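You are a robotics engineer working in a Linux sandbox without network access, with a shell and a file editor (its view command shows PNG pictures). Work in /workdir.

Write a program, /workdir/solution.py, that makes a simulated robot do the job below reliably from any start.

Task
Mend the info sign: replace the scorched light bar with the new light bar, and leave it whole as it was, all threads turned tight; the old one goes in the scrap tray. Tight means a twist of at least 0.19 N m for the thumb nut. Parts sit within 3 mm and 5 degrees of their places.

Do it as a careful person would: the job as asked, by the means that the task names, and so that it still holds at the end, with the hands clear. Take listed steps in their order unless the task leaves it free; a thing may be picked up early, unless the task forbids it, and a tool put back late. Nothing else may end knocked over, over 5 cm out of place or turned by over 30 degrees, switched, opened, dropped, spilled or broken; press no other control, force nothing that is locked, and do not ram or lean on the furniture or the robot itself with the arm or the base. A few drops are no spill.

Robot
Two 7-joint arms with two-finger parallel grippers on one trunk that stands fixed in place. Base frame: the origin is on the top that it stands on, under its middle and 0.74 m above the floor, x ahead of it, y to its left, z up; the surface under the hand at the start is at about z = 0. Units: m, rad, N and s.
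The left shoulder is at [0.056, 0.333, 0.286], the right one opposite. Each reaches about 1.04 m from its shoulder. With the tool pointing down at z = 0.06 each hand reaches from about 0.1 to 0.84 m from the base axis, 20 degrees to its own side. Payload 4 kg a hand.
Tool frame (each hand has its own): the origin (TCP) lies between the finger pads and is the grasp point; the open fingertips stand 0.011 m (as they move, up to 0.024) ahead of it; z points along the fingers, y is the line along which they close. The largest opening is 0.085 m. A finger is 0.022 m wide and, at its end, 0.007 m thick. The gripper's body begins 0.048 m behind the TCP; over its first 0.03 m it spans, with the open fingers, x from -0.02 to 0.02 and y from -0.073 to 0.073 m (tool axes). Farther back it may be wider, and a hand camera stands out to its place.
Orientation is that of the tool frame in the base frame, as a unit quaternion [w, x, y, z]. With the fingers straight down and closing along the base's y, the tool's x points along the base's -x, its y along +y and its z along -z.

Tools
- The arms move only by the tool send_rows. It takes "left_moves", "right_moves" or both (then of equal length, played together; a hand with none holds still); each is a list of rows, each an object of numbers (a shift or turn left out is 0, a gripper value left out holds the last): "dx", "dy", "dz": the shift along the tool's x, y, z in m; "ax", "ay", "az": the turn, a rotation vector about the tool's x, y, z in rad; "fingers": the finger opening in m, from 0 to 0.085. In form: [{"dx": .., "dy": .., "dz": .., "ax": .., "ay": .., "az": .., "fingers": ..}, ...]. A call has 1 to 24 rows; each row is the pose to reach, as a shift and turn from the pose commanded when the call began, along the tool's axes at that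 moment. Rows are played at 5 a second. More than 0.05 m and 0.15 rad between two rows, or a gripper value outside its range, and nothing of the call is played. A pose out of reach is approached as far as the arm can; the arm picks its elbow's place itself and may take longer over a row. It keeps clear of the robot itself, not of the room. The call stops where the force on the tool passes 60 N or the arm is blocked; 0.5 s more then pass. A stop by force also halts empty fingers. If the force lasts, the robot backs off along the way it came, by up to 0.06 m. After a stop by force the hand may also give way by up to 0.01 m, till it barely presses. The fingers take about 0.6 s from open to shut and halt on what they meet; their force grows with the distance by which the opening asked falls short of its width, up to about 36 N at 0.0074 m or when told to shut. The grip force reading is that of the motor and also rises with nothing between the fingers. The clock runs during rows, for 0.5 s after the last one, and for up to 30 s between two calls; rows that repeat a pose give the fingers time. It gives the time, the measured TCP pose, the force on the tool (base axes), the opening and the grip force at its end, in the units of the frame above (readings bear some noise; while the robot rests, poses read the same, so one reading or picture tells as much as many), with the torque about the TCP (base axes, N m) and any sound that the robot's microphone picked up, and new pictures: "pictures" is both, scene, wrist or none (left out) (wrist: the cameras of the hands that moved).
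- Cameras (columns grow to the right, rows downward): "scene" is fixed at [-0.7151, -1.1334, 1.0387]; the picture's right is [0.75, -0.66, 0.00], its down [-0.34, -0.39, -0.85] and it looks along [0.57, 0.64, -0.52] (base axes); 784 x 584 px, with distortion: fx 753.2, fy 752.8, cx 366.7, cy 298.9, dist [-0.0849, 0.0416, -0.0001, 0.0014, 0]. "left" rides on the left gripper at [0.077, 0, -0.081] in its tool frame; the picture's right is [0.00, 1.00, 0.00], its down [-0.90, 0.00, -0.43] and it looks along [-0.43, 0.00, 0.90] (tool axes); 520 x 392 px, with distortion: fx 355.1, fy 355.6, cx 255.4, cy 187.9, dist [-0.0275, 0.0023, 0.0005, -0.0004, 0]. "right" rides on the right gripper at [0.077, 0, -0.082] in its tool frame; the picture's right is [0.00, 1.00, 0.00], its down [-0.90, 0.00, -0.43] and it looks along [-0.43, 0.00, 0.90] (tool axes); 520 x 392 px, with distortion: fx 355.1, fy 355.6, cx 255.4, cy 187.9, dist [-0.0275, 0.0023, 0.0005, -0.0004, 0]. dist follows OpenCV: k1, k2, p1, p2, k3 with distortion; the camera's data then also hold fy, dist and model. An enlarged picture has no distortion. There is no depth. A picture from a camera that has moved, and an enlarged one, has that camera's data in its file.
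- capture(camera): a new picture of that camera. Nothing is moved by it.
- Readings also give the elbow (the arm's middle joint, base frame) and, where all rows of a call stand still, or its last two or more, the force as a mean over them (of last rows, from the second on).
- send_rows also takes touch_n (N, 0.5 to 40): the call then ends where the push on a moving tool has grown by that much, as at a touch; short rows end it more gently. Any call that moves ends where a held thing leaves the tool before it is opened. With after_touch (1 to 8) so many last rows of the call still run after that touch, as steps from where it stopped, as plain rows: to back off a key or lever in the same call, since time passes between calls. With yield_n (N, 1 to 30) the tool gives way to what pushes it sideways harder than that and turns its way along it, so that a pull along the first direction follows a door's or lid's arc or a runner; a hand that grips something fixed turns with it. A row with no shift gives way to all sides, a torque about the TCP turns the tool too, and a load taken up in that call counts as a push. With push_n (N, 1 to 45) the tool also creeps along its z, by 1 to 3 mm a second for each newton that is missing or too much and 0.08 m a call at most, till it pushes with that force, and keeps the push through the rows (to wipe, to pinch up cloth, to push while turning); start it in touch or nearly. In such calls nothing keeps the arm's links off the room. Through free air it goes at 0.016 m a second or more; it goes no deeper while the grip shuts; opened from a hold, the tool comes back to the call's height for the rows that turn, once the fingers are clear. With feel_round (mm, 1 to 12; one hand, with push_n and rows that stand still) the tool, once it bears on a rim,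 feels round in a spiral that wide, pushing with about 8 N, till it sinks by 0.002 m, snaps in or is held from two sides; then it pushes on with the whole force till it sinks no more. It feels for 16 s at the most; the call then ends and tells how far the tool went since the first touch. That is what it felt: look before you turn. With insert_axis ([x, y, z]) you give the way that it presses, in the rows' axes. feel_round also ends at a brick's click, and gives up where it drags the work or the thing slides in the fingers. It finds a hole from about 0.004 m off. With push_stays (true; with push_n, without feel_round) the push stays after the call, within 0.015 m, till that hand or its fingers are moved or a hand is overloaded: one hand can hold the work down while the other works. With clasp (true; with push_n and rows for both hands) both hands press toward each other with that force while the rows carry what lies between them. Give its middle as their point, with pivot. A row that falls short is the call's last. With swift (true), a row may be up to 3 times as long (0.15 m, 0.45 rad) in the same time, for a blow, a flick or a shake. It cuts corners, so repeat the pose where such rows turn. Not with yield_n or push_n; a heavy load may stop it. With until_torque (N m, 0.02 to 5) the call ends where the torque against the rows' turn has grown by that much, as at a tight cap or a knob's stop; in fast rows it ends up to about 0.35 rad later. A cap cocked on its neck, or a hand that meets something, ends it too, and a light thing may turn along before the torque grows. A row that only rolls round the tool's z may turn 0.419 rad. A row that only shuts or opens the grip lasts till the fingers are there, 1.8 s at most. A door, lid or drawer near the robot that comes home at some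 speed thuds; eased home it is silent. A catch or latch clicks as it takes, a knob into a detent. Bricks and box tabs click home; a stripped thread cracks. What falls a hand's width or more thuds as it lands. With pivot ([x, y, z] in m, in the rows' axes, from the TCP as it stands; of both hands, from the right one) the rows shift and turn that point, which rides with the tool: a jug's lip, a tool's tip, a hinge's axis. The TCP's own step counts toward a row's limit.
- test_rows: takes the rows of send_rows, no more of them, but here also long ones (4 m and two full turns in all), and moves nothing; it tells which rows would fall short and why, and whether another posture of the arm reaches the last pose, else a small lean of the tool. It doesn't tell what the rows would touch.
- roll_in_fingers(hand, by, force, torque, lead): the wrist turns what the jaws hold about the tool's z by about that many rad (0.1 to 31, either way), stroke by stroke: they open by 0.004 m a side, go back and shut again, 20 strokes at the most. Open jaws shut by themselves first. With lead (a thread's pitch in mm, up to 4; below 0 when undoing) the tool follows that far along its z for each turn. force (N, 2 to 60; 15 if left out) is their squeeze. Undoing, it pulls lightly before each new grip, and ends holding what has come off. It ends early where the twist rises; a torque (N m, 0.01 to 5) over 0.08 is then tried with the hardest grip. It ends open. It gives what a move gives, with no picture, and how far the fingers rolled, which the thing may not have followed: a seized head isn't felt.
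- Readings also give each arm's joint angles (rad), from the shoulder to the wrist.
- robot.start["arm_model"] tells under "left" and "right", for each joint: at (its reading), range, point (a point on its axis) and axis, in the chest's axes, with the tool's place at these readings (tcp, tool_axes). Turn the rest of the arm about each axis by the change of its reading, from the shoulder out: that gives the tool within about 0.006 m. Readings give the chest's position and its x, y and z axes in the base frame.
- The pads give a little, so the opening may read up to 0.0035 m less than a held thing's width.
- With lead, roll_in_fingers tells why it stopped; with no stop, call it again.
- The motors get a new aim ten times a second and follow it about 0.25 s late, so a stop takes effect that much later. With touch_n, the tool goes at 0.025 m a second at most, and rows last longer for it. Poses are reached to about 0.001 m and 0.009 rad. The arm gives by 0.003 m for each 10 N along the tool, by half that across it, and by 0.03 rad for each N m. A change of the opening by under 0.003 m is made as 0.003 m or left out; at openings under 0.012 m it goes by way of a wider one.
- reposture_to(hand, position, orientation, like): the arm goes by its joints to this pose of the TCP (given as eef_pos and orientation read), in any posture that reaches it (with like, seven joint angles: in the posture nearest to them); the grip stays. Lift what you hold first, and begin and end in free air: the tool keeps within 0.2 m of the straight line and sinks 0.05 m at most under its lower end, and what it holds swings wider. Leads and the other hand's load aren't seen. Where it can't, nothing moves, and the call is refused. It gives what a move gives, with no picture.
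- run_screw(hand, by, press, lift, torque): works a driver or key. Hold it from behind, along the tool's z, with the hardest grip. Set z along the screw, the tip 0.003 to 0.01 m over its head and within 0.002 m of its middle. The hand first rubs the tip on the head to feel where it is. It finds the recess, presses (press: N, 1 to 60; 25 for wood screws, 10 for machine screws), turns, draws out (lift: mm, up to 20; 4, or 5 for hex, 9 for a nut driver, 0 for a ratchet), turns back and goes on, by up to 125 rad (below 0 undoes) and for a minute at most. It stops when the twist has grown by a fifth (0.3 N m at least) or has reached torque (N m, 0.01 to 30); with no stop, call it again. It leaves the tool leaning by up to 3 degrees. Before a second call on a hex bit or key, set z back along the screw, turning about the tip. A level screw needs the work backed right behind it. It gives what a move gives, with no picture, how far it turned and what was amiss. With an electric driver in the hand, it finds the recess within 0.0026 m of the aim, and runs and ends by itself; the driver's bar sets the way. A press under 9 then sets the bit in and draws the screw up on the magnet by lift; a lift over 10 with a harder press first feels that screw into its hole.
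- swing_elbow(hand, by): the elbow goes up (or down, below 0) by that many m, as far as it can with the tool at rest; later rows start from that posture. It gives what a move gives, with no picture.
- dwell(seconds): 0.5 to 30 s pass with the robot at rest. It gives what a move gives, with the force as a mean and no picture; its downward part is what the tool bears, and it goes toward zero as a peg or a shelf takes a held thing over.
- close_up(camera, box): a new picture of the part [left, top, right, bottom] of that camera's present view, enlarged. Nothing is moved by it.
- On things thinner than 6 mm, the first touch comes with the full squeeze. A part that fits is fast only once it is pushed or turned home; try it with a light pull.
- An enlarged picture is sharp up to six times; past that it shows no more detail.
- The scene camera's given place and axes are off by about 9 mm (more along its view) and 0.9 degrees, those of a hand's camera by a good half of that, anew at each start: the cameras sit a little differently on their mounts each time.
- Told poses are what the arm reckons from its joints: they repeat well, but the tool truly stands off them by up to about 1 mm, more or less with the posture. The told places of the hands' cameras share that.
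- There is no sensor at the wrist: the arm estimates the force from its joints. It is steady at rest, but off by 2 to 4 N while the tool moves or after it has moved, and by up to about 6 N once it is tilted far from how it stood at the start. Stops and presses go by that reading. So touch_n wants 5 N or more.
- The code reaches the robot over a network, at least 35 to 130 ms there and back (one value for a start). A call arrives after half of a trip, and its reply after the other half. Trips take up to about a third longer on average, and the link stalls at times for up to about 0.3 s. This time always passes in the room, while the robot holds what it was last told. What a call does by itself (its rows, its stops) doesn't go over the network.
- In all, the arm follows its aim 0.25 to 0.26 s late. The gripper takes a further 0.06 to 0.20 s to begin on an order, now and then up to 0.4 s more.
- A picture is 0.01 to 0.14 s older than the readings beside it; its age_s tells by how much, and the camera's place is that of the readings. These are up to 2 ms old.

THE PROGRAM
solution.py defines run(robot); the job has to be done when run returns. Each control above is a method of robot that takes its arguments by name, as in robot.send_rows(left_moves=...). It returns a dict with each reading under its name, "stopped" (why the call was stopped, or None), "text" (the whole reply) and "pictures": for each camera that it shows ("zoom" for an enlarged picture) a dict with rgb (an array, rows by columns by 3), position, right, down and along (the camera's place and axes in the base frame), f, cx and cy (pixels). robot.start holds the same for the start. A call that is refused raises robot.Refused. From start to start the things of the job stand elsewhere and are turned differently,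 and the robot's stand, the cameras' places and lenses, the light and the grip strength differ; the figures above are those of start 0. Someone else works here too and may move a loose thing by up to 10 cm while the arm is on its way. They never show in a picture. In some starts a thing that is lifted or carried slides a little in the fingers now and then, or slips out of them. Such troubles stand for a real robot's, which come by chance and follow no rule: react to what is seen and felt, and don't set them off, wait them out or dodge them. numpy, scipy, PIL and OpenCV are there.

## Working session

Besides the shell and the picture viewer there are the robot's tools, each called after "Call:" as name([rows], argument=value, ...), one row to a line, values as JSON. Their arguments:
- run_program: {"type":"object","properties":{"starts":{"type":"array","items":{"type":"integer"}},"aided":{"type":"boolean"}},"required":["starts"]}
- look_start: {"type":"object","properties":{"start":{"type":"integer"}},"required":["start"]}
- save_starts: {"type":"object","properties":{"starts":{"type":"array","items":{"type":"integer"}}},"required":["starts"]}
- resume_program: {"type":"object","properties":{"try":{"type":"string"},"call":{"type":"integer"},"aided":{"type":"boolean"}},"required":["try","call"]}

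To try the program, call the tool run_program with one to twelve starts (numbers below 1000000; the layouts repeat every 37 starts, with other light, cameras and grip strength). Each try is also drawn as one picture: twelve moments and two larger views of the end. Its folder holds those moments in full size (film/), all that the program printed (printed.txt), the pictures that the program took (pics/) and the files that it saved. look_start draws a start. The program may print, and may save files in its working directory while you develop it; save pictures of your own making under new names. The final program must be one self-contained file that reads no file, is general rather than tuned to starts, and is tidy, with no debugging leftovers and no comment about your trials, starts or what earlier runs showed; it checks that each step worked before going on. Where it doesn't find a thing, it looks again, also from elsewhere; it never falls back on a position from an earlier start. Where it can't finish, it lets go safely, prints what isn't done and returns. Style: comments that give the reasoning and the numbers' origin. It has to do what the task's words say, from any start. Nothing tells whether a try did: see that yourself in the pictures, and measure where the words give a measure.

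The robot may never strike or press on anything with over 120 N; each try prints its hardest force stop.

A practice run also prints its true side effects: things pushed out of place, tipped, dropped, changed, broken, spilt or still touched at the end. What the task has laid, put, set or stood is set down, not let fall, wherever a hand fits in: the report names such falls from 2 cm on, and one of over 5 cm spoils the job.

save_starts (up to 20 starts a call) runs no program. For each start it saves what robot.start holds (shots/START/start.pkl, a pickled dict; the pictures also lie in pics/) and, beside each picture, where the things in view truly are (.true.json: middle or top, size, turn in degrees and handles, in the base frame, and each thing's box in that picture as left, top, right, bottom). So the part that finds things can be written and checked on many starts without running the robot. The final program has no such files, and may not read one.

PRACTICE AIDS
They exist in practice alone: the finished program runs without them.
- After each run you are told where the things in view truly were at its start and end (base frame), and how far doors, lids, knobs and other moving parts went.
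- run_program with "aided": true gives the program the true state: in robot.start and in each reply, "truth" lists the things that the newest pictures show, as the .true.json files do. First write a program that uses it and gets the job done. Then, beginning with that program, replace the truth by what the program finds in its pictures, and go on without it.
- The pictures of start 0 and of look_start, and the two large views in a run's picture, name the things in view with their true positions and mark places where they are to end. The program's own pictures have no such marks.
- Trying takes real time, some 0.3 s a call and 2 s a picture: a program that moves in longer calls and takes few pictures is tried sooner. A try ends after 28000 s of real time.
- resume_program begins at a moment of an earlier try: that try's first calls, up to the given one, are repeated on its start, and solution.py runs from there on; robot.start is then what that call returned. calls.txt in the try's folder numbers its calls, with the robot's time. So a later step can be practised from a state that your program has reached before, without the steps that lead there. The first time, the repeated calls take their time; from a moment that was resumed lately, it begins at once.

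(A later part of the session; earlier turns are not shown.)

View /workdir/dev/m.jpg

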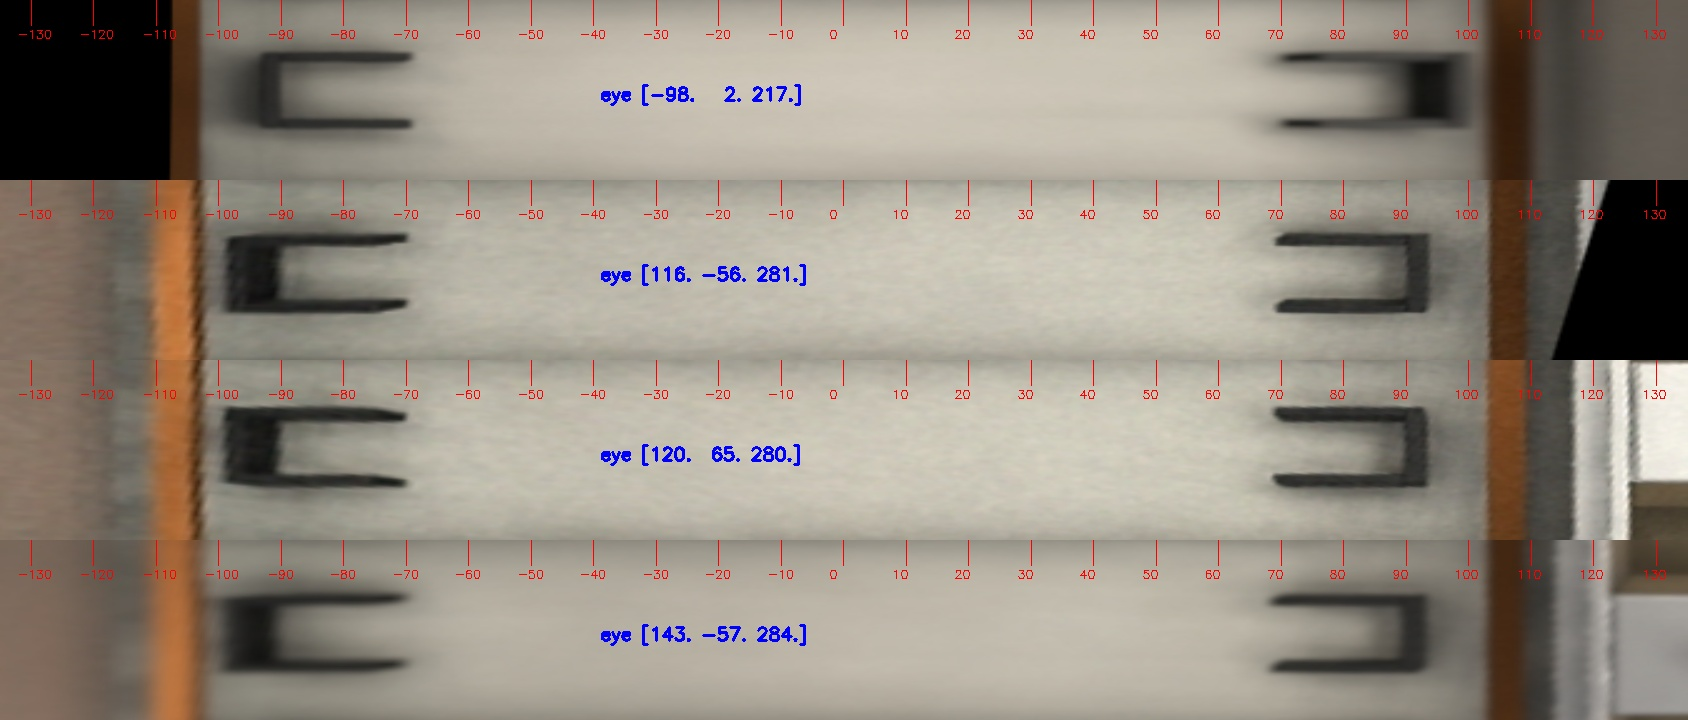

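```bash
cd /workdir && cp dev/final_062.py solution.py && wc -l solution.py src/*.py && diff -r src src_062
```

```text
  1885 solution.py
    81 src/a_geometry.py
   179 src/b_shapes.py
   292 src/c_vision.py
   330 src/d_arm.py
  1007 src/e_job.py
  3774 total
diff -r src/b_shapes.py src_062/b_shapes.py
158,159c158
< # Either way it is within 1.5 mm of a square rod. That does for gripping it and for a search from
< # afar; a close view needs the true width of the face, less its bevels.
---
> # Either way it is within 1.5 mm of a square rod.
161,163c160
< BARE_BAR, *BARE_FACES = [
<     bar_shape([outline(rectangle(0.0895, width / 2), height, height, BLUE, 1)], slack=1.5)
<     for width, height in ((ROD, ROD), (0.0143, BAR[1]), (0.0173, BAR[2]))]
---
> BARE_BAR = bar_shape([outline(rectangle(0.0895, ROD / 2), ROD, ROD, BLUE, 1)], slack=1.5)
diff -r src/e_job.py src_062/e_job.py
358,359c358
<         found = max((fit(Thing(face, guess.pose), views, LOOSE, 20, self.things(bar)) for face in BARE_FACES),
<                     key=merit)
---
>         found = fit(Thing(BARE_BAR, guess.pose), views, LOOSE, 20, self.things(bar))
```

```bash
cd /workdir && sed -n 1,420p src/e_job.py
```

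```text
# ---------------------------------------------------------------- the job

HOVER = 0.10            # a hand looks from this far over a grasp, with the part and its seat in view
NEAR = 0.035            # and again from this far, where the open fingers are still clear of it
TRIES = 8               # at each step
SEATED = 0.002          # the task allows 3 mm; a part that rides on an edge is off by 4 mm or more
PITCH = 0.001           # of the thread
THREAD_TURNS = 6        # from where a nut's thread takes until it bears on the frame
TIGHT = 0.3             # N m: the 0.19 asked for, and the scatter of the readings on top
TUMBLED = 45 * DEG      # a part that is tilted more lies on its side or back
MEETING = (0.38, 0.0, 0.17)    # where the hands meet in a V: over the sign, and short of the leaflet
BENCH = Plan((-0.1, -0.85), (1.0, 0.85), 0.005)    # all that the hands reach


class Part(Thing):
    """A thing that gets carried. `grasps` are tool poses in its frame, each with a cost for being
    less sure than the best. `entry` is how far over its seat it meets what guides it there."""

    def __init__(self, name, shape, seat, width, entry, grasps):
        super().__init__(shape, np.eye(4), name)
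        self.seat, self.width, self.entry = seat, width, entry
        self.grasps, self.costs = map(np.array, zip(*grasps))
        self.gape = width + 0.012    # leaves the fingers room between two bars or beside the wall
        self.inside = None           # its pose in the sign's frame, while it sits there


def grasp(x, y, tip_height, yaw, tilt=0.0):
    """The tool pose that puts the lowest corner of the closed fingers at a height over a point."""
    tip = pointing_down(x, y, tip_height + 0.011 * abs(np.sin(tilt)), yaw, tilt)
    return tip @ motion((0, 0, -finger_reach(0)))


def make_nut(side):
    # The fingertips stay 1.5 mm over the frame's rail. The thread takes 6 mm over the seat, and
    # the bore's mouth is 3 mm deep.
    return Part("thumb nut", NUT, level(side * STUD_X, 0, RIM_Z + EAR), 2 * NUT_RADIUS, 0.009,
                [(grasp(0, 0, RAIL_TOP - EAR + 0.0015, yaw), 0) for yaw in np.arange(8) * np.pi / 4])


def make_frame():
    # Held off a long rail's middle, so that the camera sees a corner.
    return Part("frame", FRAME, level(0, 0, RIM_Z), RAIL_WIDTH, STUD_TOP - RIM_Z,
                [(level(0, 0, 0, yaw) @ grasp(-0.045, y, 0.0025, 0), 0)
                 for yaw in (0, np.pi) for y in (-RAIL_Y, RAIL_Y)])


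def make_face():
    # Held by the raised stem of the "i"; looking past the dot, the camera sees more of it.
    return Part("face", FACE, level(0, 0, FACE_Z), 0.022, RIM_Z - FACE_Z,
                [(grasp(0, -0.015, 0.008, -np.pi / 2), 0), (grasp(0, -0.015, 0.008, np.pi / 2), 0.1)])


def make_bar(name, shape):
    # Held 2 cm off its middle, the camera sees an end. Near an arm's column or at the end of its
    # reach it has to be taken with a leaning hand, or nearer to an end.
    return Part(name, shape, level(0, 0, SLOT_Z), BAR[1], 0.008,
                [(level(0, 0, 0, yaw) @ grasp(x, 0, 0.004, 0, tilt * DEG),
                  (tilt / 25) ** 2 + ((x + 0.02) / 0.06) ** 2)
                 for yaw in (0, np.pi) for x in (-0.05, -0.02, 0.02, 0.05)
                 for tilt in (-40, -32, -24, -12, 0, 10, 20, 30, 40)])


def rolled_over(height, angle):
    """The motion that rolls a part of some height backwards round its x, through its middle."""
    return motion((0, 0, height / 2), (-angle, 0, 0)) @ motion((0, 0, -height / 2))


def stand_ins(nut):
    """Ways to take a nut that has rolled over backwards round its x, best first. Each is a plain
    block that stands for the nut, and the block's pose over the spot where it is let go."""
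    quarters = round(tilt_of(nut.pose) / (np.pi / 2))
    x, y, z = np.array([nut.width, nut.width, NUT_HEIGHT])[[0, 2, 1] if quarters == 1 else [0, 1, 2]] / 2
    pose = nut.pose @ motion((0, 0, NUT_HEIGHT / 2), (quarters * np.pi / 2, 0, 0))
    # To turn it, the hand leans one way before a quarter turn and the other way after it, with the
    # fingertips 2 mm over the bench both times. Where there is no room for that, it is only moved.
    ways = [(2 * half, level(0, 0, z), [(grasp(0, 0, -0.004, yaw + end), 0) for end in (0, np.pi)])
            for half, yaw in ((x, np.pi / 2), (y, 0))]
    if abs(pose[2, 3] - z) < 0.0035:
        pose = relevel(pose, z)
        ways.insert(0, (2 * x, motion((0, 0, y), (np.pi / 2, 0, 0)), [
            (grasp(0, 0.002 - y + 0.011 * np.cos(tilt), 0.002 - z, np.sign(tilt) * np.pi / 2, tilt), 0)
            for tilt in (-30 * DEG, 60 * DEG)]))
    for width, release, grasps in ways:
        block = Part(nut.name, Shape([], [box(x, y, -z, z)]), None, width, 0.008, grasps)
        block.pose = pose
        yield block, release


def relevel(pose, height):
    """A pose with its tilt taken out, at a given height."""
    return level(*pose[:2, 3], height, yaw_of(pose))


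def merit(thing):
    """Ranks fits: many edge points are good, but a high share of them matters far more."""
    return thing.shown * thing.support ** 4


def likeliest(shape, views, plan):
    """Where a big shape is. Each view is fitted alone, since the cameras may not be calibrated yet;
    the clearest gives the pose, and all of them the support."""
    places = []
    for pose in search(shape, views, plan):
        fits = [fit(Thing(shape, pose), [view], reach=8) for view in views]
        place = Thing(shape, max(fits, key=merit).pose)
        place.shown = sum(one.shown for one in fits)
        place.support = sum(one.shown * one.support for one in fits) / max(place.shown, 1)
        places.append(place)
    return max(places, key=merit)


def same_way_round(pose, known):
    """Of a pose and its twin that is turned end for end, the one that is nearer to a known pose."""
    return pose @ level(0, 0, 0, np.pi * (pose[:3, 0] @ known[:3, 0] < 0))


def lies_at(shape, pose, place):
    """Whether a shape lies flat at a place. One end that rides on an edge shows best in the slant.
    Sideways, a seat holds it closer than the cameras tell."""
    off = apply(pose, shape.corners()) - apply(place, shape.corners())
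    height, slant, aside = off[:, 2].mean(), np.ptp(off[:, 2]), length(off[:, :2]).max()
    return abs(height) < SEATED and slant < 1.5 * SEATED and aside < 2 * SEATED


def is_scorched(pose, views):
    """Whether the bar at a pose is dark along its middle: the burn has a quarter of the ends' light."""
    middle, ends = (np.median([view.sample(GREEN, view.project(apply(pose, [[(x, 0, BAR[2]) for x in xs]])))
                               for view in views]) for xs in (np.linspace(-0.03, 0.03, 13), (-0.085, 0.085)))
    return middle < 0.5 * ends


def top_brightness(pose, views):
    """The darkest spot near the middle of a nut's top against the rest of it: 1 for the closed end,
    0.1 to 0.4 for the bore, and half way if no view faces it."""
    top = pose @ level(0, 0, NUT_HEIGHT)
    eyes = np.array([apply(inverse(top), view.pose[:3, 3]) for view in views])
    facing = eyes[:, 2] / length(eyes)
    if facing.max() < 0.3:
        return 0.7
    view = views[np.argmax(facing)]
    middle, ring = (view.sample(GREEN, view.project(apply(top, [np.c_[circle(radius), np.zeros(73)]])))
                    for radius in (0.0015, 0.008))
    return middle.min() / np.median(ring)


class Job:
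    """What is known of the things, and the steps of the work. Each step may be begun again from any
    state that a Trouble has left."""

    def __init__(self, robot):
        self.room = Room()
        self.arms = left, right = [Arm(robot, name, self.room) for name in ("left", "right")]
        left.other, right.other = right, left
        self.sign, self.tray = Thing(HOUSING, np.eye(4), "sign"), Thing(TRAY, np.eye(4), "scrap tray")
        self.nuts, self.frame, self.face = [make_nut(side) for side in (1, -1)], make_frame(), make_face()
        self.old_bar, self.new_bar = make_bar("scorched bar", OLD_BAR), make_bar("new bar", NEW_BAR)
        self.good_bars = [make_bar("light bar", NEW_BAR) for _ in SLOT_YS[1:]]
        self.parts = [*self.nuts, self.frame, self.face, self.old_bar, *self.good_bars]
        for part in self.parts:
            part.inside = part.seat
        self.parts.append(self.new_bar)
        self.bench = None    # where on BENCH things may be set down
        self.berth = None    # where the sign is worked on
        self.lay_by = None   # the place that is kept free for the frame, with the face on it
        self.lookouts = itertools.cycle([(0.40, 0.8), (0.47, 0.4), (0.33, 1.15)])    # x and first yaw

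    def things(self, but=None):
        """All things whose places are known."""
        return [thing for thing in (self.sign, self.tray, *self.parts) if thing is not but and not thing.lost]

    def use(self, arm):
        """Gets an arm ready to work, and the other one out of its way."""
        arm.other.rest()
        if not arm.load:
            arm.rise()
            arm.grip(OPEN)

    # ---- looking

    def survey(self, height):
        """Views all round from over either half of the bench, each time from other places."""
        views, (ahead, first) = [], next(self.lookouts)
        for arm in self.arms:
            self.use(arm)
            yaws = arm.side * (first + np.arange(4) * np.pi / 2)
            tools = [pointing_down(ahead, arm.side * 0.30, height, yaw) for yaw in yaws]
            for tool in tools if arm.joints[6] > 0 else tools[::-1]:
                arm.travel(tool)
                views.append(arm.look())
        return views

    def look_at(self, point, height, yaws=np.arange(16) * np.pi / 8, arms=None, tilt=0.0):
        """A view with a point in its middle, from a height and along the handiest of some yaws."""
        tools = [aimed_at(point, height, yaw, tilt) for yaw in yaws]
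        arms = arms or [arm for arm in self.arms if not arm.load]
        costs = np.array([arm.strain(tools, OPEN) + 0.1 * arm.effort(tools) for arm in arms])
        if not np.isfinite(costs).any():
            return []
        which, best = np.unravel_index(np.argmin(costs), costs.shape)
        self.use(arms[which])
        arms[which].travel(tools[best])
        return [arms[which].look()]

    def look_round(self, point, height, count, arms=None, first=0.0, tilt=0.0):
        """Views of a point from a number of sides, as far as the arms get there."""
        views = []
        for yaw in first + np.arange(count) * 2 * np.pi / count:
            views += self.look_at(point, height, yaw + np.linspace(-0.6, 0.6, 5), arms, tilt)
        return views

    def assembly(self):
        """The sign as it now looks."""
        if self.face.inside is None:
            shape = sum((CRADLES.at(level(0, y, SLOT_Z)) for y in SLOT_YS), HOUSING)
        else:
            rim = HOUSING if self.frame.inside is None else FRAME.at(self.frame.inside)
            shape = rim + FACE.at(self.face.inside)
        return Thing(shape, relevel(self.sign.pose, 0))

    def move_sign(self, pose):
        """Notes a new pose of the sign, and with it of all parts that sit in it."""
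        self.sign.pose = pose
        for part in self.parts:
            if part.inside is not None:
                part.pose = pose @ part.inside

    def measure(self, thing, views, hampered=False):
        """Brings a thing's pose up to date; it counts as lost if the views don't bear it out. A view
        that is `hampered` by a load and its shadow may only refine what is known, and counts only
        if it is clear one way or the other."""
        if not len(thing.shape.edges):
            return
        spread = STEADY if hampered else LOOSE if thing.rest is None else LYING
        if thing is self.sign:
            found = fit(self.assembly(), views, spread, others=self.things(thing))
        else:
            found = self.refit(thing, views, spread)
        if hampered and (found.shown < 45 or 0.45 < found.support < 0.7):
            return
        if found.support < 0.6 or found.shown < 12:
            thing.lost = True
            raise Trouble(f"the {thing.name} isn't where it was")
        if thing is self.sign:
            self.move_sign(found.pose)
        else:
            thing.pose = found.pose

    def refit(self, thing, views, spread, start=None, reach=12):
        """A new fit of a thing, begun where it is thought to be unless another pose is given."""
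        if start is None:
            start = thing.pose if thing.rest is None else relevel(thing.pose, thing.rest)
        # A fit may have caught on the wrong diodes, which costs it a quarter of its merit or more.
        # With no end of the bar in view all fit alike, and then the place that is known stays.
        slips = (0, -LED_PITCH, LED_PITCH) if thing.shape is NEW_BAR else (0,)
        fits = [fit(Thing(thing.shape, start @ motion((slip, 0, 0))), views, spread, reach, self.things(thing))
                for slip in slips]
        best = max(fits, key=merit)
        return best if merit(best) > 1.2 * merit(fits[0]) else fits[0]

    def get_bearings(self):
        """Finds everything, and calibrates both cameras on the closed sign."""
        views = self.survey(0.45)
        for arm in self.arms:
            balance_colours(arm.camera, [view for view in views if view.camera is arm.camera])
        sign = likeliest(SIGN, views, BENCH)
        leaflet = likeliest(LEAFLET, views, Plan(BENCH.low, BENCH.high, 0.01))
        for name, found in (("sign", sign), ("leaflet", leaflet)):
            if found.support < 0.5:    # the cameras' errors still cost up to a third of it
                raise Trouble(f"the {name} wasn't found")
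        self.room.leaflet = leaflet
        for arm in self.arms[::-1]:
            self.calibrate(arm, sign)
        self.move_sign(sign.pose)
        for view in views:
            view.refresh()
        fit(leaflet, views, reach=8)
        self.map_bench(views)
        for thing in (self.tray, self.new_bar):
            thing.lost = True
        for thing in (self.tray, self.new_bar):
            self.identify(thing, views, BENCH)
        self.berth = self.choose_berth()

    def calibrate(self, arm, sign):
        """Views from three sides and two heights tell a camera's mount apart from the sign's pose."""
        centre = sign.pose[:3, 3] + RIM_Z * UP
        far = self.look_round(centre, 0.32, 3, [arm])
        near = self.look_round(centre, 0.15, 3, [arm])
        if len(far) > 1 and near:
            fit(sign, far, reach=20, calibrate=True)
            sign.pose = relevel(sign.pose, 0)
            fit(sign, far + near, calibrate=True)
        if len(far) < 2 or not near or sign.support < 0.8:
            arm.camera.mount = np.eye(4)
            raise Trouble(f"the {arm.name} camera's views of the sign don't agree")

    def map_bench(self, views):
        """The bare wood that the sign stands on. That leaves out the floor, the next bench beyond
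        its seam and, with all behind the leaflet, the back board."""
        wood = cv2.medianBlur(bare_bench(views, BENCH).astype(np.uint8), 3)
        wood[apply(inverse(self.room.leaflet.pose), BENCH.points())[..., 1] > 0.09] = 0
        _, pieces = cv2.connectedComponents(cv2.erode(wood, np.ones((3, 3))), connectivity=4)
        around = pieces[(length(BENCH.xy - self.sign.pose[:2, 3]) < 0.2) & (pieces > 0)]
        if not len(around):
            raise Trouble("no bare bench was found")
        self.bench = pieces == np.bincount(around).argmax()

    def is_possible(self, thing, guess):
        """A lost thing can't be in the bench or in something else, such as its twin, and can't float."""
        middles, corners = apply(guess.pose, guess.shape.boxes.mean(1)), apply(guess.pose, guess.shape.corners())
        others = self.things(thing)
        borne = corners[:, 2].min() < 0.015 or any(other.gaps(corners).min() < 0.03 for other in others)
        return borne and middles[:, 2].max() > 0 and all(other.gaps(middles).min() > 0 for other in others)

    def guesses(self, thing, views, plan, heights):
        """The likeliest places of a lost thing, best first."""
        others = self.things(thing)
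        shapes = [thing.shape, BARE_BAR] if thing.shape in (OLD_BAR, NEW_BAR) else [thing.shape]
        guesses = [fit(Thing(shape, pose), views, LOOSE, 6, others) for shape in shapes for height in heights
                   for pose in search(shape, views, plan, height, others, most=8)]
        best = []
        for guess in sorted(guesses, key=merit, reverse=True):
            is_new = all(length((guess.pose - other.pose)[:2, 3]) > 0.01 for other in best)
            if self.is_possible(thing, guess) and is_new:
                best.append(guess)
        return best[:4]

    def look_aslant(self, point, yaw):
        """Views along a yaw and against it that look down at 45 degrees, so that they show walls."""
        return self.look_round(point, point[2] + 0.1, 2, first=yaw, tilt=-20 * DEG)

    def recognise_nut(self, nut, guess, views):
        """A nut may stand or lie in any way. The dark bore tells its underside from its top."""
        others, free = self.things(nut), LOOSE / NUT.freedom
        standing = fit(Thing(NUT, guess.pose), views, LOOSE, 20, others)
        starts = [level(0, 0, 0, yaw) @ rolled_over(NUT_HEIGHT, np.pi / 2) for yaw in np.arange(4) * np.pi / 4]
        tilted = max((fit(Thing(NUT, standing.pose @ start), views, free, others=others)
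                      for start in [np.eye(4), *starts]), key=merit)
        # With more freedom any outline fits a little better, so a tilt has to be borne out clearly.
        found, spread = (tilted, free) if merit(tilted) > 1.7 * merit(standing) else (standing, LOOSE)
        if found.support > 0.7:
            views = self.look_aslant(found.pose[:3, 3], np.arctan2(*found.pose[1::-1, 2])) or views
            fit(found, views, spread, others=others)
        flipped = found.pose @ rolled_over(NUT_HEIGHT, np.pi)
        found.pose = max(found.pose, flipped, key=lambda pose: top_brightness(pose, views))
        if tilt_of(found.pose) > TUMBLED:
            found.pose = found.pose @ level(0, 0, 0, np.arctan2(found.pose[2, 0], -found.pose[2, 1]))
        return found

    def recognise_bar(self, bar, guess, views):
        """A bar that shows no diodes from above is looked at from both sides. If it shows none
        there either, it lies on its back."""
        found = self.refit(bar, views, LOOSE, guess.pose, reach=20)
        if found.support > 0.75 and is_scorched(found.pose, views) == (bar is self.old_bar):
            return found
        found = max((fit(Thing(face, guess.pose), views, LOOSE, 20, self.things(bar)) for face in BARE_FACES),
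                    key=merit)
        if found.support > 0.7 and self.is_possible(bar, found):
            views = self.look_aslant(found.pose[:3, 3], yaw_of(found.pose) + np.pi / 2)
            quarter = rolled_over(ROD, np.pi / 2)
            sides = [found.pose @ level(0, 0, 0, yaw) @ quarter for yaw in (0, np.pi)]
            best, side = max(((self.refit(bar, views, LYING, side), side) for side in sides),
                             key=lambda pair: merit(pair[0]))
            found.pose = side if best.support > 0.38 else side @ quarter    # 0.6 with diodes, 0.2 without
        return found

    def identify(self, thing, views, plan, heights=(0.0,)):
        """Looks closely, from two sides, at the likeliest places of a lost thing until one bears
        it out. It may have come to lie aslant or on something else."""
        for guess in self.guesses(thing, views, plan, heights):
            close = self.look_round(guess.pose[:3, 3], 0.2, 2)
            if not close:
                continue
            if thing.shape is NUT:
                found = self.recognise_nut(thing, guess, close)
            elif thing.shape in (OLD_BAR, NEW_BAR):
                found = self.recognise_bar(thing, guess, close)
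            else:
                start = guess.pose if thing is self.face else same_way_round(guess.pose, thing.pose)
                found = self.refit(thing, close, LOOSE, start, reach=20)
            if found.support > 0.7 and found.shown > 20 and self.is_possible(thing, found):
                corners = thing.shape.corners()
                on_bench = abs(apply(found.pose, corners) - corners)[:, 2].max() < 0.003
                thing.pose, thing.rest, thing.lost = found.pose, 0.0 if on_bench else None, False
                return
        raise Trouble(f"the {thing.name} wasn't found")

    def find(self, thing):
        """Looks for a lost thing round where it last was, and then over the whole bench."""
        place = thing.pose[:3, 3] * (1, 1, 0)
        views, plan = self.look_round(place, 0.36, 3), Plan.round(place, 0.25)
        if thing is self.sign:
            self.move_sign(same_way_round(likeliest(self.assembly().shape, views, plan).pose, thing.pose))
            thing.lost = False
            return self.measure(thing, views)
        heights = (0.0,) if thing is self.tray else (0.0, RIM_Z / 2, RIM_Z)
        try:
            self.identify(thing, views, plan, heights)
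        except Trouble:
            self.identify(thing, self.survey(0.40), BENCH, heights)
        thing.inside = None
        if thing.shape is NUT:
            x, y, z = (inverse(self.sign.pose @ thing.seat) @ thing.pose)[:3, 3]
            if np.hypot(x, y) < 0.003 and z < NUT_HEIGHT:    # it is on its stud
                thing.inside = raised(thing.seat, np.clip(z, 0, PITCH * THREAD_TURNS))
                self.move_sign(self.sign.pose)

    def tell_bars_apart(self):
        """Finds which of the three slots holds the scorched bar; the new one will go there."""
        views = self.look_at(self.sign.pose[:3, 3], 0.22)
        seats = [level(0, y, SLOT_Z) for y in SLOT_YS]
        bars = [self.old_bar, *self.good_bars]
        for bar, seat in zip(bars, seats):
            bar.inside = seat
        self.move_sign(self.sign.pose)
        self.measure(self.sign, views)
        scorched = [is_scorched(self.sign.pose @ seat, views) for seat in seats]
        if sum(scorched) != 1:
```

```bash
cd /workdir && sed -n 420,730p src/e_job.py
```

```text
        if sum(scorched) != 1:
            raise Trouble("it isn't clear which bar is scorched")
        for bar, index in zip(bars, np.argsort(scorched)[::-1]):
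            bar.seat = bar.inside = seats[index]
        self.new_bar.seat = self.old_bar.seat
        self.move_sign(self.sign.pose)

    # ---- choosing

    def spots(self, part, most=400):
        """Free places on the bench for a part, and a cost for each: nearer and roomier is better."""
        free = self.bench.astype(np.uint8)
        kept = [self.lay_by] if part in self.nuts and self.frame.inside is not None else []
        for thing in self.things(part) + kept:
            cells = (apply(thing.pose, thing.shape.corners())[:, :2] - BENCH.low) / BENCH.cell
            cv2.fillConvexPoly(free, cv2.convexHull(cells.astype(np.int32)), 0)
        room = cv2.distanceTransform(free, cv2.DIST_L2, 5) * BENCH.cell
        headroom = self.room.gaps(BENCH.points(0.1))
        half_x, half_y, _ = part.shape.corners().max(0)
        foot = np.array(list(itertools.product(np.linspace(-half_x, half_x, 11), np.linspace(-half_y, half_y, 7))))
        places = BENCH.xy[::4, ::4][room[::4, ::4] > half_y + 0.02]
        poses, costs = [], []
        for yaw in np.arange(1 if part.shape is NUT else 12) * np.pi / 6:
            covered = places[:, None] + foot @ level(0, 0, 0, yaw)[:2, :2].T
            rooms, headrooms = BENCH.at(room, covered).min(1), BENCH.at(headroom, covered).min(1)
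            for place, spare, above in zip(places, rooms, headrooms):
                if spare > 0.015 and above > 0.03:    # an open finger beside it, and the hand over it
                    poses.append(level(*place, 0, yaw))
                    costs.append(2 * length(place - part.pose[:2, 3]) + max(1 - spare / 0.06, 0)
                                 + max(1 - above / 0.15, 0))
        # Many of the best, and a few of all the others, in case that no hand gets at the best.
        order = np.argsort(costs)[np.unique((np.linspace(0, 1, most) ** 3 * len(costs)).astype(int))[:-1]]
        return np.reshape(poses, (-1, 4, 4))[order], np.array(costs)[order]

    def strains(self, part, poses, arms):
        """How awkward each grasp of a part is at each pose: an array by arm, pose and grasp."""
        tools = np.reshape(poses, (-1, 1, 4, 4)) @ part.grasps
        table = [arm.strain(tools, part.gape, self.things(part), (SHORTFALL, NEAR, HOVER))
                 + (0 if arm in arms else np.inf) for arm in self.arms]
        return np.reshape(table, (2, *tools.shape[:2]))

    def choose(self, part, goals, costs=0.0, arms=None, care=1):
        """The cost, arm, grasp and goal of the easiest way to bring a part to one of some goals.
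        `care` is how much it matters that the grasp is a sure one."""
        table = self.strains(part, part.pose, self.arms) + self.strains(part, goals, arms or self.arms)
        table += np.reshape(costs, (-1, 1)) + care * part.costs
        for rows, arm in zip(table, self.arms):
            there = arm.postures(np.reshape(goals, (-1, 1, 4, 4)) @ part.grasps).reshape(*rows.shape, 7)
            rows += 0.1 * np.max(abs(there - arm.postures(part.pose @ part.grasps)), 2)
        if not np.isfinite(table).any():
            return np.inf, None, None, None
        arm, goal, hold = np.unravel_index(np.argmin(table), table.shape)
        return table.min(), self.arms[arm], part.grasps[hold], goals[goal]

    def choose_or_stage(self, part, goals, arms=None, care=1):
        """Where no good grasp suits both ends, the part is first set down where it can be taken anew."""
        cost, *choice = self.choose(part, goals, 0, arms, care)
        if cost > 1.5:    # more awkward than a joint at its end
            spots, costs = self.spots(part, 200)
            at_goal = self.strains(part, goals, arms or self.arms).min(1, keepdims=True) + care * part.costs
            onward = (self.strains(part, spots, self.arms) + at_goal).min((0, 2))
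            staged, arm, hold, spot = self.choose(part, spots, costs / 4 + onward)
            if staged + 0.5 < cost:
                self.pick(arm, part, hold)
                self.put_down(arm, spot)
                cost, *choice = self.choose(part, goals, 0, arms, care)
        if not np.isfinite(cost):
            raise Trouble(f"no hand can bring the {part.name} to its place")
        return choice

    # ---- handling

    def close_in(self, arm, part, hold):
        """Looks at a part on the way down to it, and closes the fingers on it."""
        self.use(arm)
        arm.travel(raised(part.pose @ hold, HOVER))
        views = [arm.look()]
        if part.inside is not None:
            self.measure(self.sign, views)
            part.rest = part.pose[2, 3]
        self.measure(part, views)
        if not np.isfinite(arm.strain(part.pose @ hold, part.gape, lifts=(0, NEAR))[0]):
            raise Trouble(f"the {part.name} is out of the {arm.name} hand's reach")
        arm.slide(raised(part.pose @ hold, NEAR))
        self.measure(part, [arm.look()] + (views if part.rest is None else []))    # two views tell the height
        arm.grip(part.gape)
        arm.approach(part.pose @ hold)
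        arm.grip(0)
        if abs(arm.opening - part.width) > 0.003:
            part.lost = True
            raise Trouble(f"the fingers didn't close on the {part.name}")

    def lift(self, arm, part):
        """Draws a part out of whatever guides it. If it is caught, it is put back and not forced."""
        start = arm.pose
        arm.load, arm.hold = part, inverse(start) @ part.pose
        part.inside = part.rest = None
        arm.slide(raised(start, part.entry + 0.008), touch_n=8)
        if arm.pose[2, 3] - start[2, 3] < part.entry:
            arm.slide(start)
            arm.load, part.lost = None, True
            raise Trouble(f"the {part.name} is caught on something")

    def pick(self, arm, part, hold):
        """Takes a part up by one of its grasps."""
        self.close_in(arm, part, hold)
        self.lift(arm, part)

    def check_hold(self, arm, view):
        """Measures how the load lies in the fingers: it can slide and turn between the pads."""
        part = arm.load
        if not len(part.shape.edges):
            return
        # The pads fix it best along the line on which they close, and least across and round that.
        axes = abs(arm.hold[:3, :3].T).round()
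        spread = np.r_[axes @ (3 * MM, 1.5 * MM, 1.5 * MM), axes @ (0.5 * DEG, 1.5 * DEG, 0.5 * DEG)]
        others = self.things(part)
        found = fit(Thing(part.shape, part.pose), [view], spread, others=others)
        if found.support < 0.75:
            sinks, tilts = ([0], [0]) if part.shape is NUT else ((0, 0.005), range(-24, 25, 8))
            slips = [motion((x, 0, z), (0, tilt * DEG, 0))
                     for x in (-0.008, 0, 0.008) for z in sinks for tilt in tilts]
            slid = max((fit(Thing(part.shape, arm.pose @ slip @ arm.hold), [view], 3 * spread, others=others)
                        for slip in slips), key=merit)
            if slid.support > found.support + 0.15:    # among so many fits, one is a little better by chance
                found = slid
        if found.support < 0.5:
            part.lost = True
            raise Trouble(f"the {part.name} can't be made out in the fingers")
        part.pose, arm.hold = found.pose, inverse(arm.pose) @ found.pose

    def lower(self, arm, place, base=None):
        """Carries the load to a place, given in the frame of the sign or tray if that is its base,
        and lowers it until it touches. Returns how far over the place it then is."""
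        part = arm.load
        entry = part.entry if base is self.sign else 0.0

        def goal():
            return base.pose @ place if base else place

        def tool(height):
            return raised(goal(), height) @ inverse(arm.hold)

        def look():
            view = arm.look()
            self.check_hold(arm, view)
            if base:
                self.measure(base, [view], hampered=True)

        arm.travel(tool(max(CRUISE - goal()[2, 3], 0.045)))
        if not part.lost:    # if it isn't known how it hangs, it is felt down all the way
            look()
            arm.approach(tool(entry + 0.012))
            look()
        if entry:
            # The arm ignores corrections under 1 mm unless they come with a longer step.
            for height in (0.008, 0.006, 0.004, 0.002):
                arm.slide(tool(entry + height))
        # Short rows and a force just over the reading's error make for the gentlest touch.
        if not arm.slide(raised(arm.pose, goal()[2, 3] - part.pose[2, 3] - 0.015), 0.002, touch_n=6):
            raise Trouble(f"the {part.name} found nothing to stand on")
        return part.pose[2, 3] - goal()[2, 3]

    def ease_in(self, arm):
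        """Gets a load that rests on an edge down into its seat: by a light push, which is enough on
        a chamfer, and else by feeling round as far as the cameras may be off."""
        part = arm.load
        for options in ({}, {"feel_round": 2}, None):
            if (inverse(self.sign.pose) @ part.pose)[2, 3] - part.seat[2, 3] < SEATED:
                return
            if options is None:
                raise Trouble(f"the {part.name} didn't go into its place")
            arm.send([{}] * 3, push_n=8, **options)

    def let_go(self, arm, gape):
        """Opens the fingers and draws back; returns two views of what was left behind."""
        arm.load = None
        arm.grip(gape)
        arm.settle()
        arm.slide(raised(arm.pose, NEAR))
        arm.grip(OPEN)
        views = [arm.look()]
        arm.slide(raised(arm.pose, HOVER - NEAR))
        return views + [arm.look()]

    def put_down(self, arm, place, base=None):
        """Sets the load down and sees that it lies there. A spot where it touches early is given up."""
        part = arm.load
        if self.lower(arm, place, base) > 0.005 and not part.lost:
            self.bench &= length(BENCH.xy - part.pose[:2, 3]) > 0.05
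            raise Trouble(f"something lies under the {part.name}")
        part.rest = place[2, 3]
        self.measure(part, self.let_go(arm, part.gape))

    def park_load(self, arm):
        """Sets down what a hand holds at the handiest free place."""
        part = arm.load
        spots, costs = self.spots(part)
        if part.shape is NUT:
            spots = spots[:, None] @ [level(0, 0, 0, yaw) for yaw in np.arange(8) * np.pi / 4]
            spots, costs = spots.reshape(-1, 4, 4), costs.repeat(8)
        tools = spots @ inverse(arm.hold)
        strains = arm.strain(tools, part.gape, self.things(part), (SHORTFALL, NEAR, HOVER))
        costs = costs + strains + 0.1 * arm.effort(tools)
        if not np.isfinite(costs).any():
            raise Trouble(f"there is no room to set the {part.name} down")
        self.put_down(arm, spots[np.argmin(costs)])

    def choose_spot(self, part):
        """The arm, grasp and place with which to lay a part aside. To save room the face may go on
        the frame, so the frame's place has to suit that too."""
        spots, costs = self.spots(part)
        stacked = np.array([level(0, 0, RAIL_TOP, yaw) for yaw in (0, np.pi)])
        if part is self.frame and len(spots):
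            strains = self.strains(self.face, spots[:, None] @ stacked, self.arms)
            strains += self.strains(self.face, self.face.pose, self.arms)
            costs += np.minimum(strains.min((0, 2)).reshape(-1, 2).min(1), 3)
        elif part is self.face:
            spots, costs = np.r_[spots, relevel(self.frame.pose, 0) @ stacked], np.r_[costs, 0, 0]
        cost, *choice = self.choose(part, spots, costs)
        if not np.isfinite(cost):
            raise Trouble(f"there is no room to lay the {part.name} aside")
        return choice

    def take_out(self, part):
        """Lays a part aside, unless it already lies safely there."""
        if part.inside is not None or part.rest is None:
            arm, hold, spot = self.choose_spot(part)
            self.pick(arm, part, hold)
            self.put_down(arm, spot)

    def turn_nut(self, nut):
        """Brings a nut a quarter turn nearer to upright, or first to a place where that can be done."""
        nut.lost = True
        for block, release in stand_ins(nut):
            spots, costs = self.spots(block)
            cost, arm, hold, goal = self.choose(block, spots @ release, costs)
            if np.isfinite(cost):
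                self.pick(arm, block, hold)
                self.lower(arm, goal)
                self.let_go(arm, block.gape)
                nut.pose = block.pose
                return
        raise Trouble("no hand gets at the nut as it lies")

    def turn_bar(self, bar):
        """Brings a bar a quarter turn nearer to upright by passing it from hand to hand."""
        bar.lost = True
        rod = Part(bar.name, Shape([], BARE_BAR.boxes), None, ROD, bar.entry, zip(bar.grasps, bar.costs))
        rod.pose = bar.pose @ rolled_over(BAR[2], -round(tilt_of(bar.pose) / (np.pi / 2)) * np.pi / 2)
        rod.pose[2, 3] = max(rod.pose[2, 3], 0)
        meetings = [(arm, level(*MEETING, yaw) @ rolled_over(ROD, -np.pi / 4))
                    for arm, yaw in zip(self.arms, (np.pi, 0))]
        cost, giver, hold, meeting = min((self.choose(rod, pose[None], arms=[arm]) for arm, pose in meetings),
                                         key=lambda option: option[0])
        if not np.isfinite(cost):
            raise Trouble(f"no hand gets at the {bar.name} as it lies")
        self.pick(giver, rod, hold)
        giver.travel(meeting @ hold)
        self.park_load(self.hand_over(giver, rod))
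        bar.pose = rod.pose

    def hand_over(self, giver, rod):
        """The other hand takes a rod by its far end, at right angles to the giver. Returns the arm
        that then holds it; the empty one draws back."""
        taker, turned = giver.other, rod.pose @ rolled_over(ROD, np.pi / 2)
        end = -0.05 * np.sign(inverse(giver.hold)[0, 3])
        tools = np.array([turned @ grasp(end, 0, 0.002, yaw) for yaw in (0, np.pi)])
        tool, back = tools[np.argmin(taker.effort(tools))], motion((0, 0, -HOVER))
        taker.grip(2 * ROD)
        taker.travel(tool @ back)
        try:
            taker.approach(tool)
            taker.grip(0)
            if abs(taker.opening - ROD) < 0.003:
                giver.load, taker.load, taker.hold = None, rod, inverse(taker.pose) @ turned
        finally:
            empty = giver if taker.load else taker
            empty.grip(2 * ROD)
            empty.slide(empty.pose @ back)
            empty.rest()
        return empty.other

    def in_tray(self, part):
        """Whether all of a part lies between the tray's walls and under its rim."""
        corners = apply(inverse(self.tray.pose) @ part.pose, part.shape.corners())
        return np.all(abs(corners) < (0.118, 0.053, TRAY_TOP))

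    def scrap(self):
        """Lays the scorched bar on the floor of the tray."""
        bar = self.old_bar
        if not self.in_tray(bar):
            places = np.array([level(0, 0, TRAY_FLOOR, yaw) for yaw in (0, np.pi)])
            self.measure(self.tray, self.look_at(self.tray.pose[:3, 3], 0.2))
            arm, hold, goal = self.choose_or_stage(bar, self.tray.pose @ places)
            self.pick(arm, bar, hold)
            self.put_down(arm, inverse(self.tray.pose) @ goal, self.tray)
            self.measure(self.tray, [arm.look()])
            if not self.in_tray(bar):
                raise Trouble("the scorched bar isn't in the tray")

    def look_at_seat(self, arm, tool):
        """Measures the sign from the posture in which a part will be fitted: the arm's own error
        is then the same both times."""
        self.use(arm)
        arm.travel(raised(tool, HOVER))
        views = [arm.look()]
        self.measure(self.sign, views)
        arm.slide(raised(tool, NEAR))
        self.measure(self.sign, views + [arm.look()])
```

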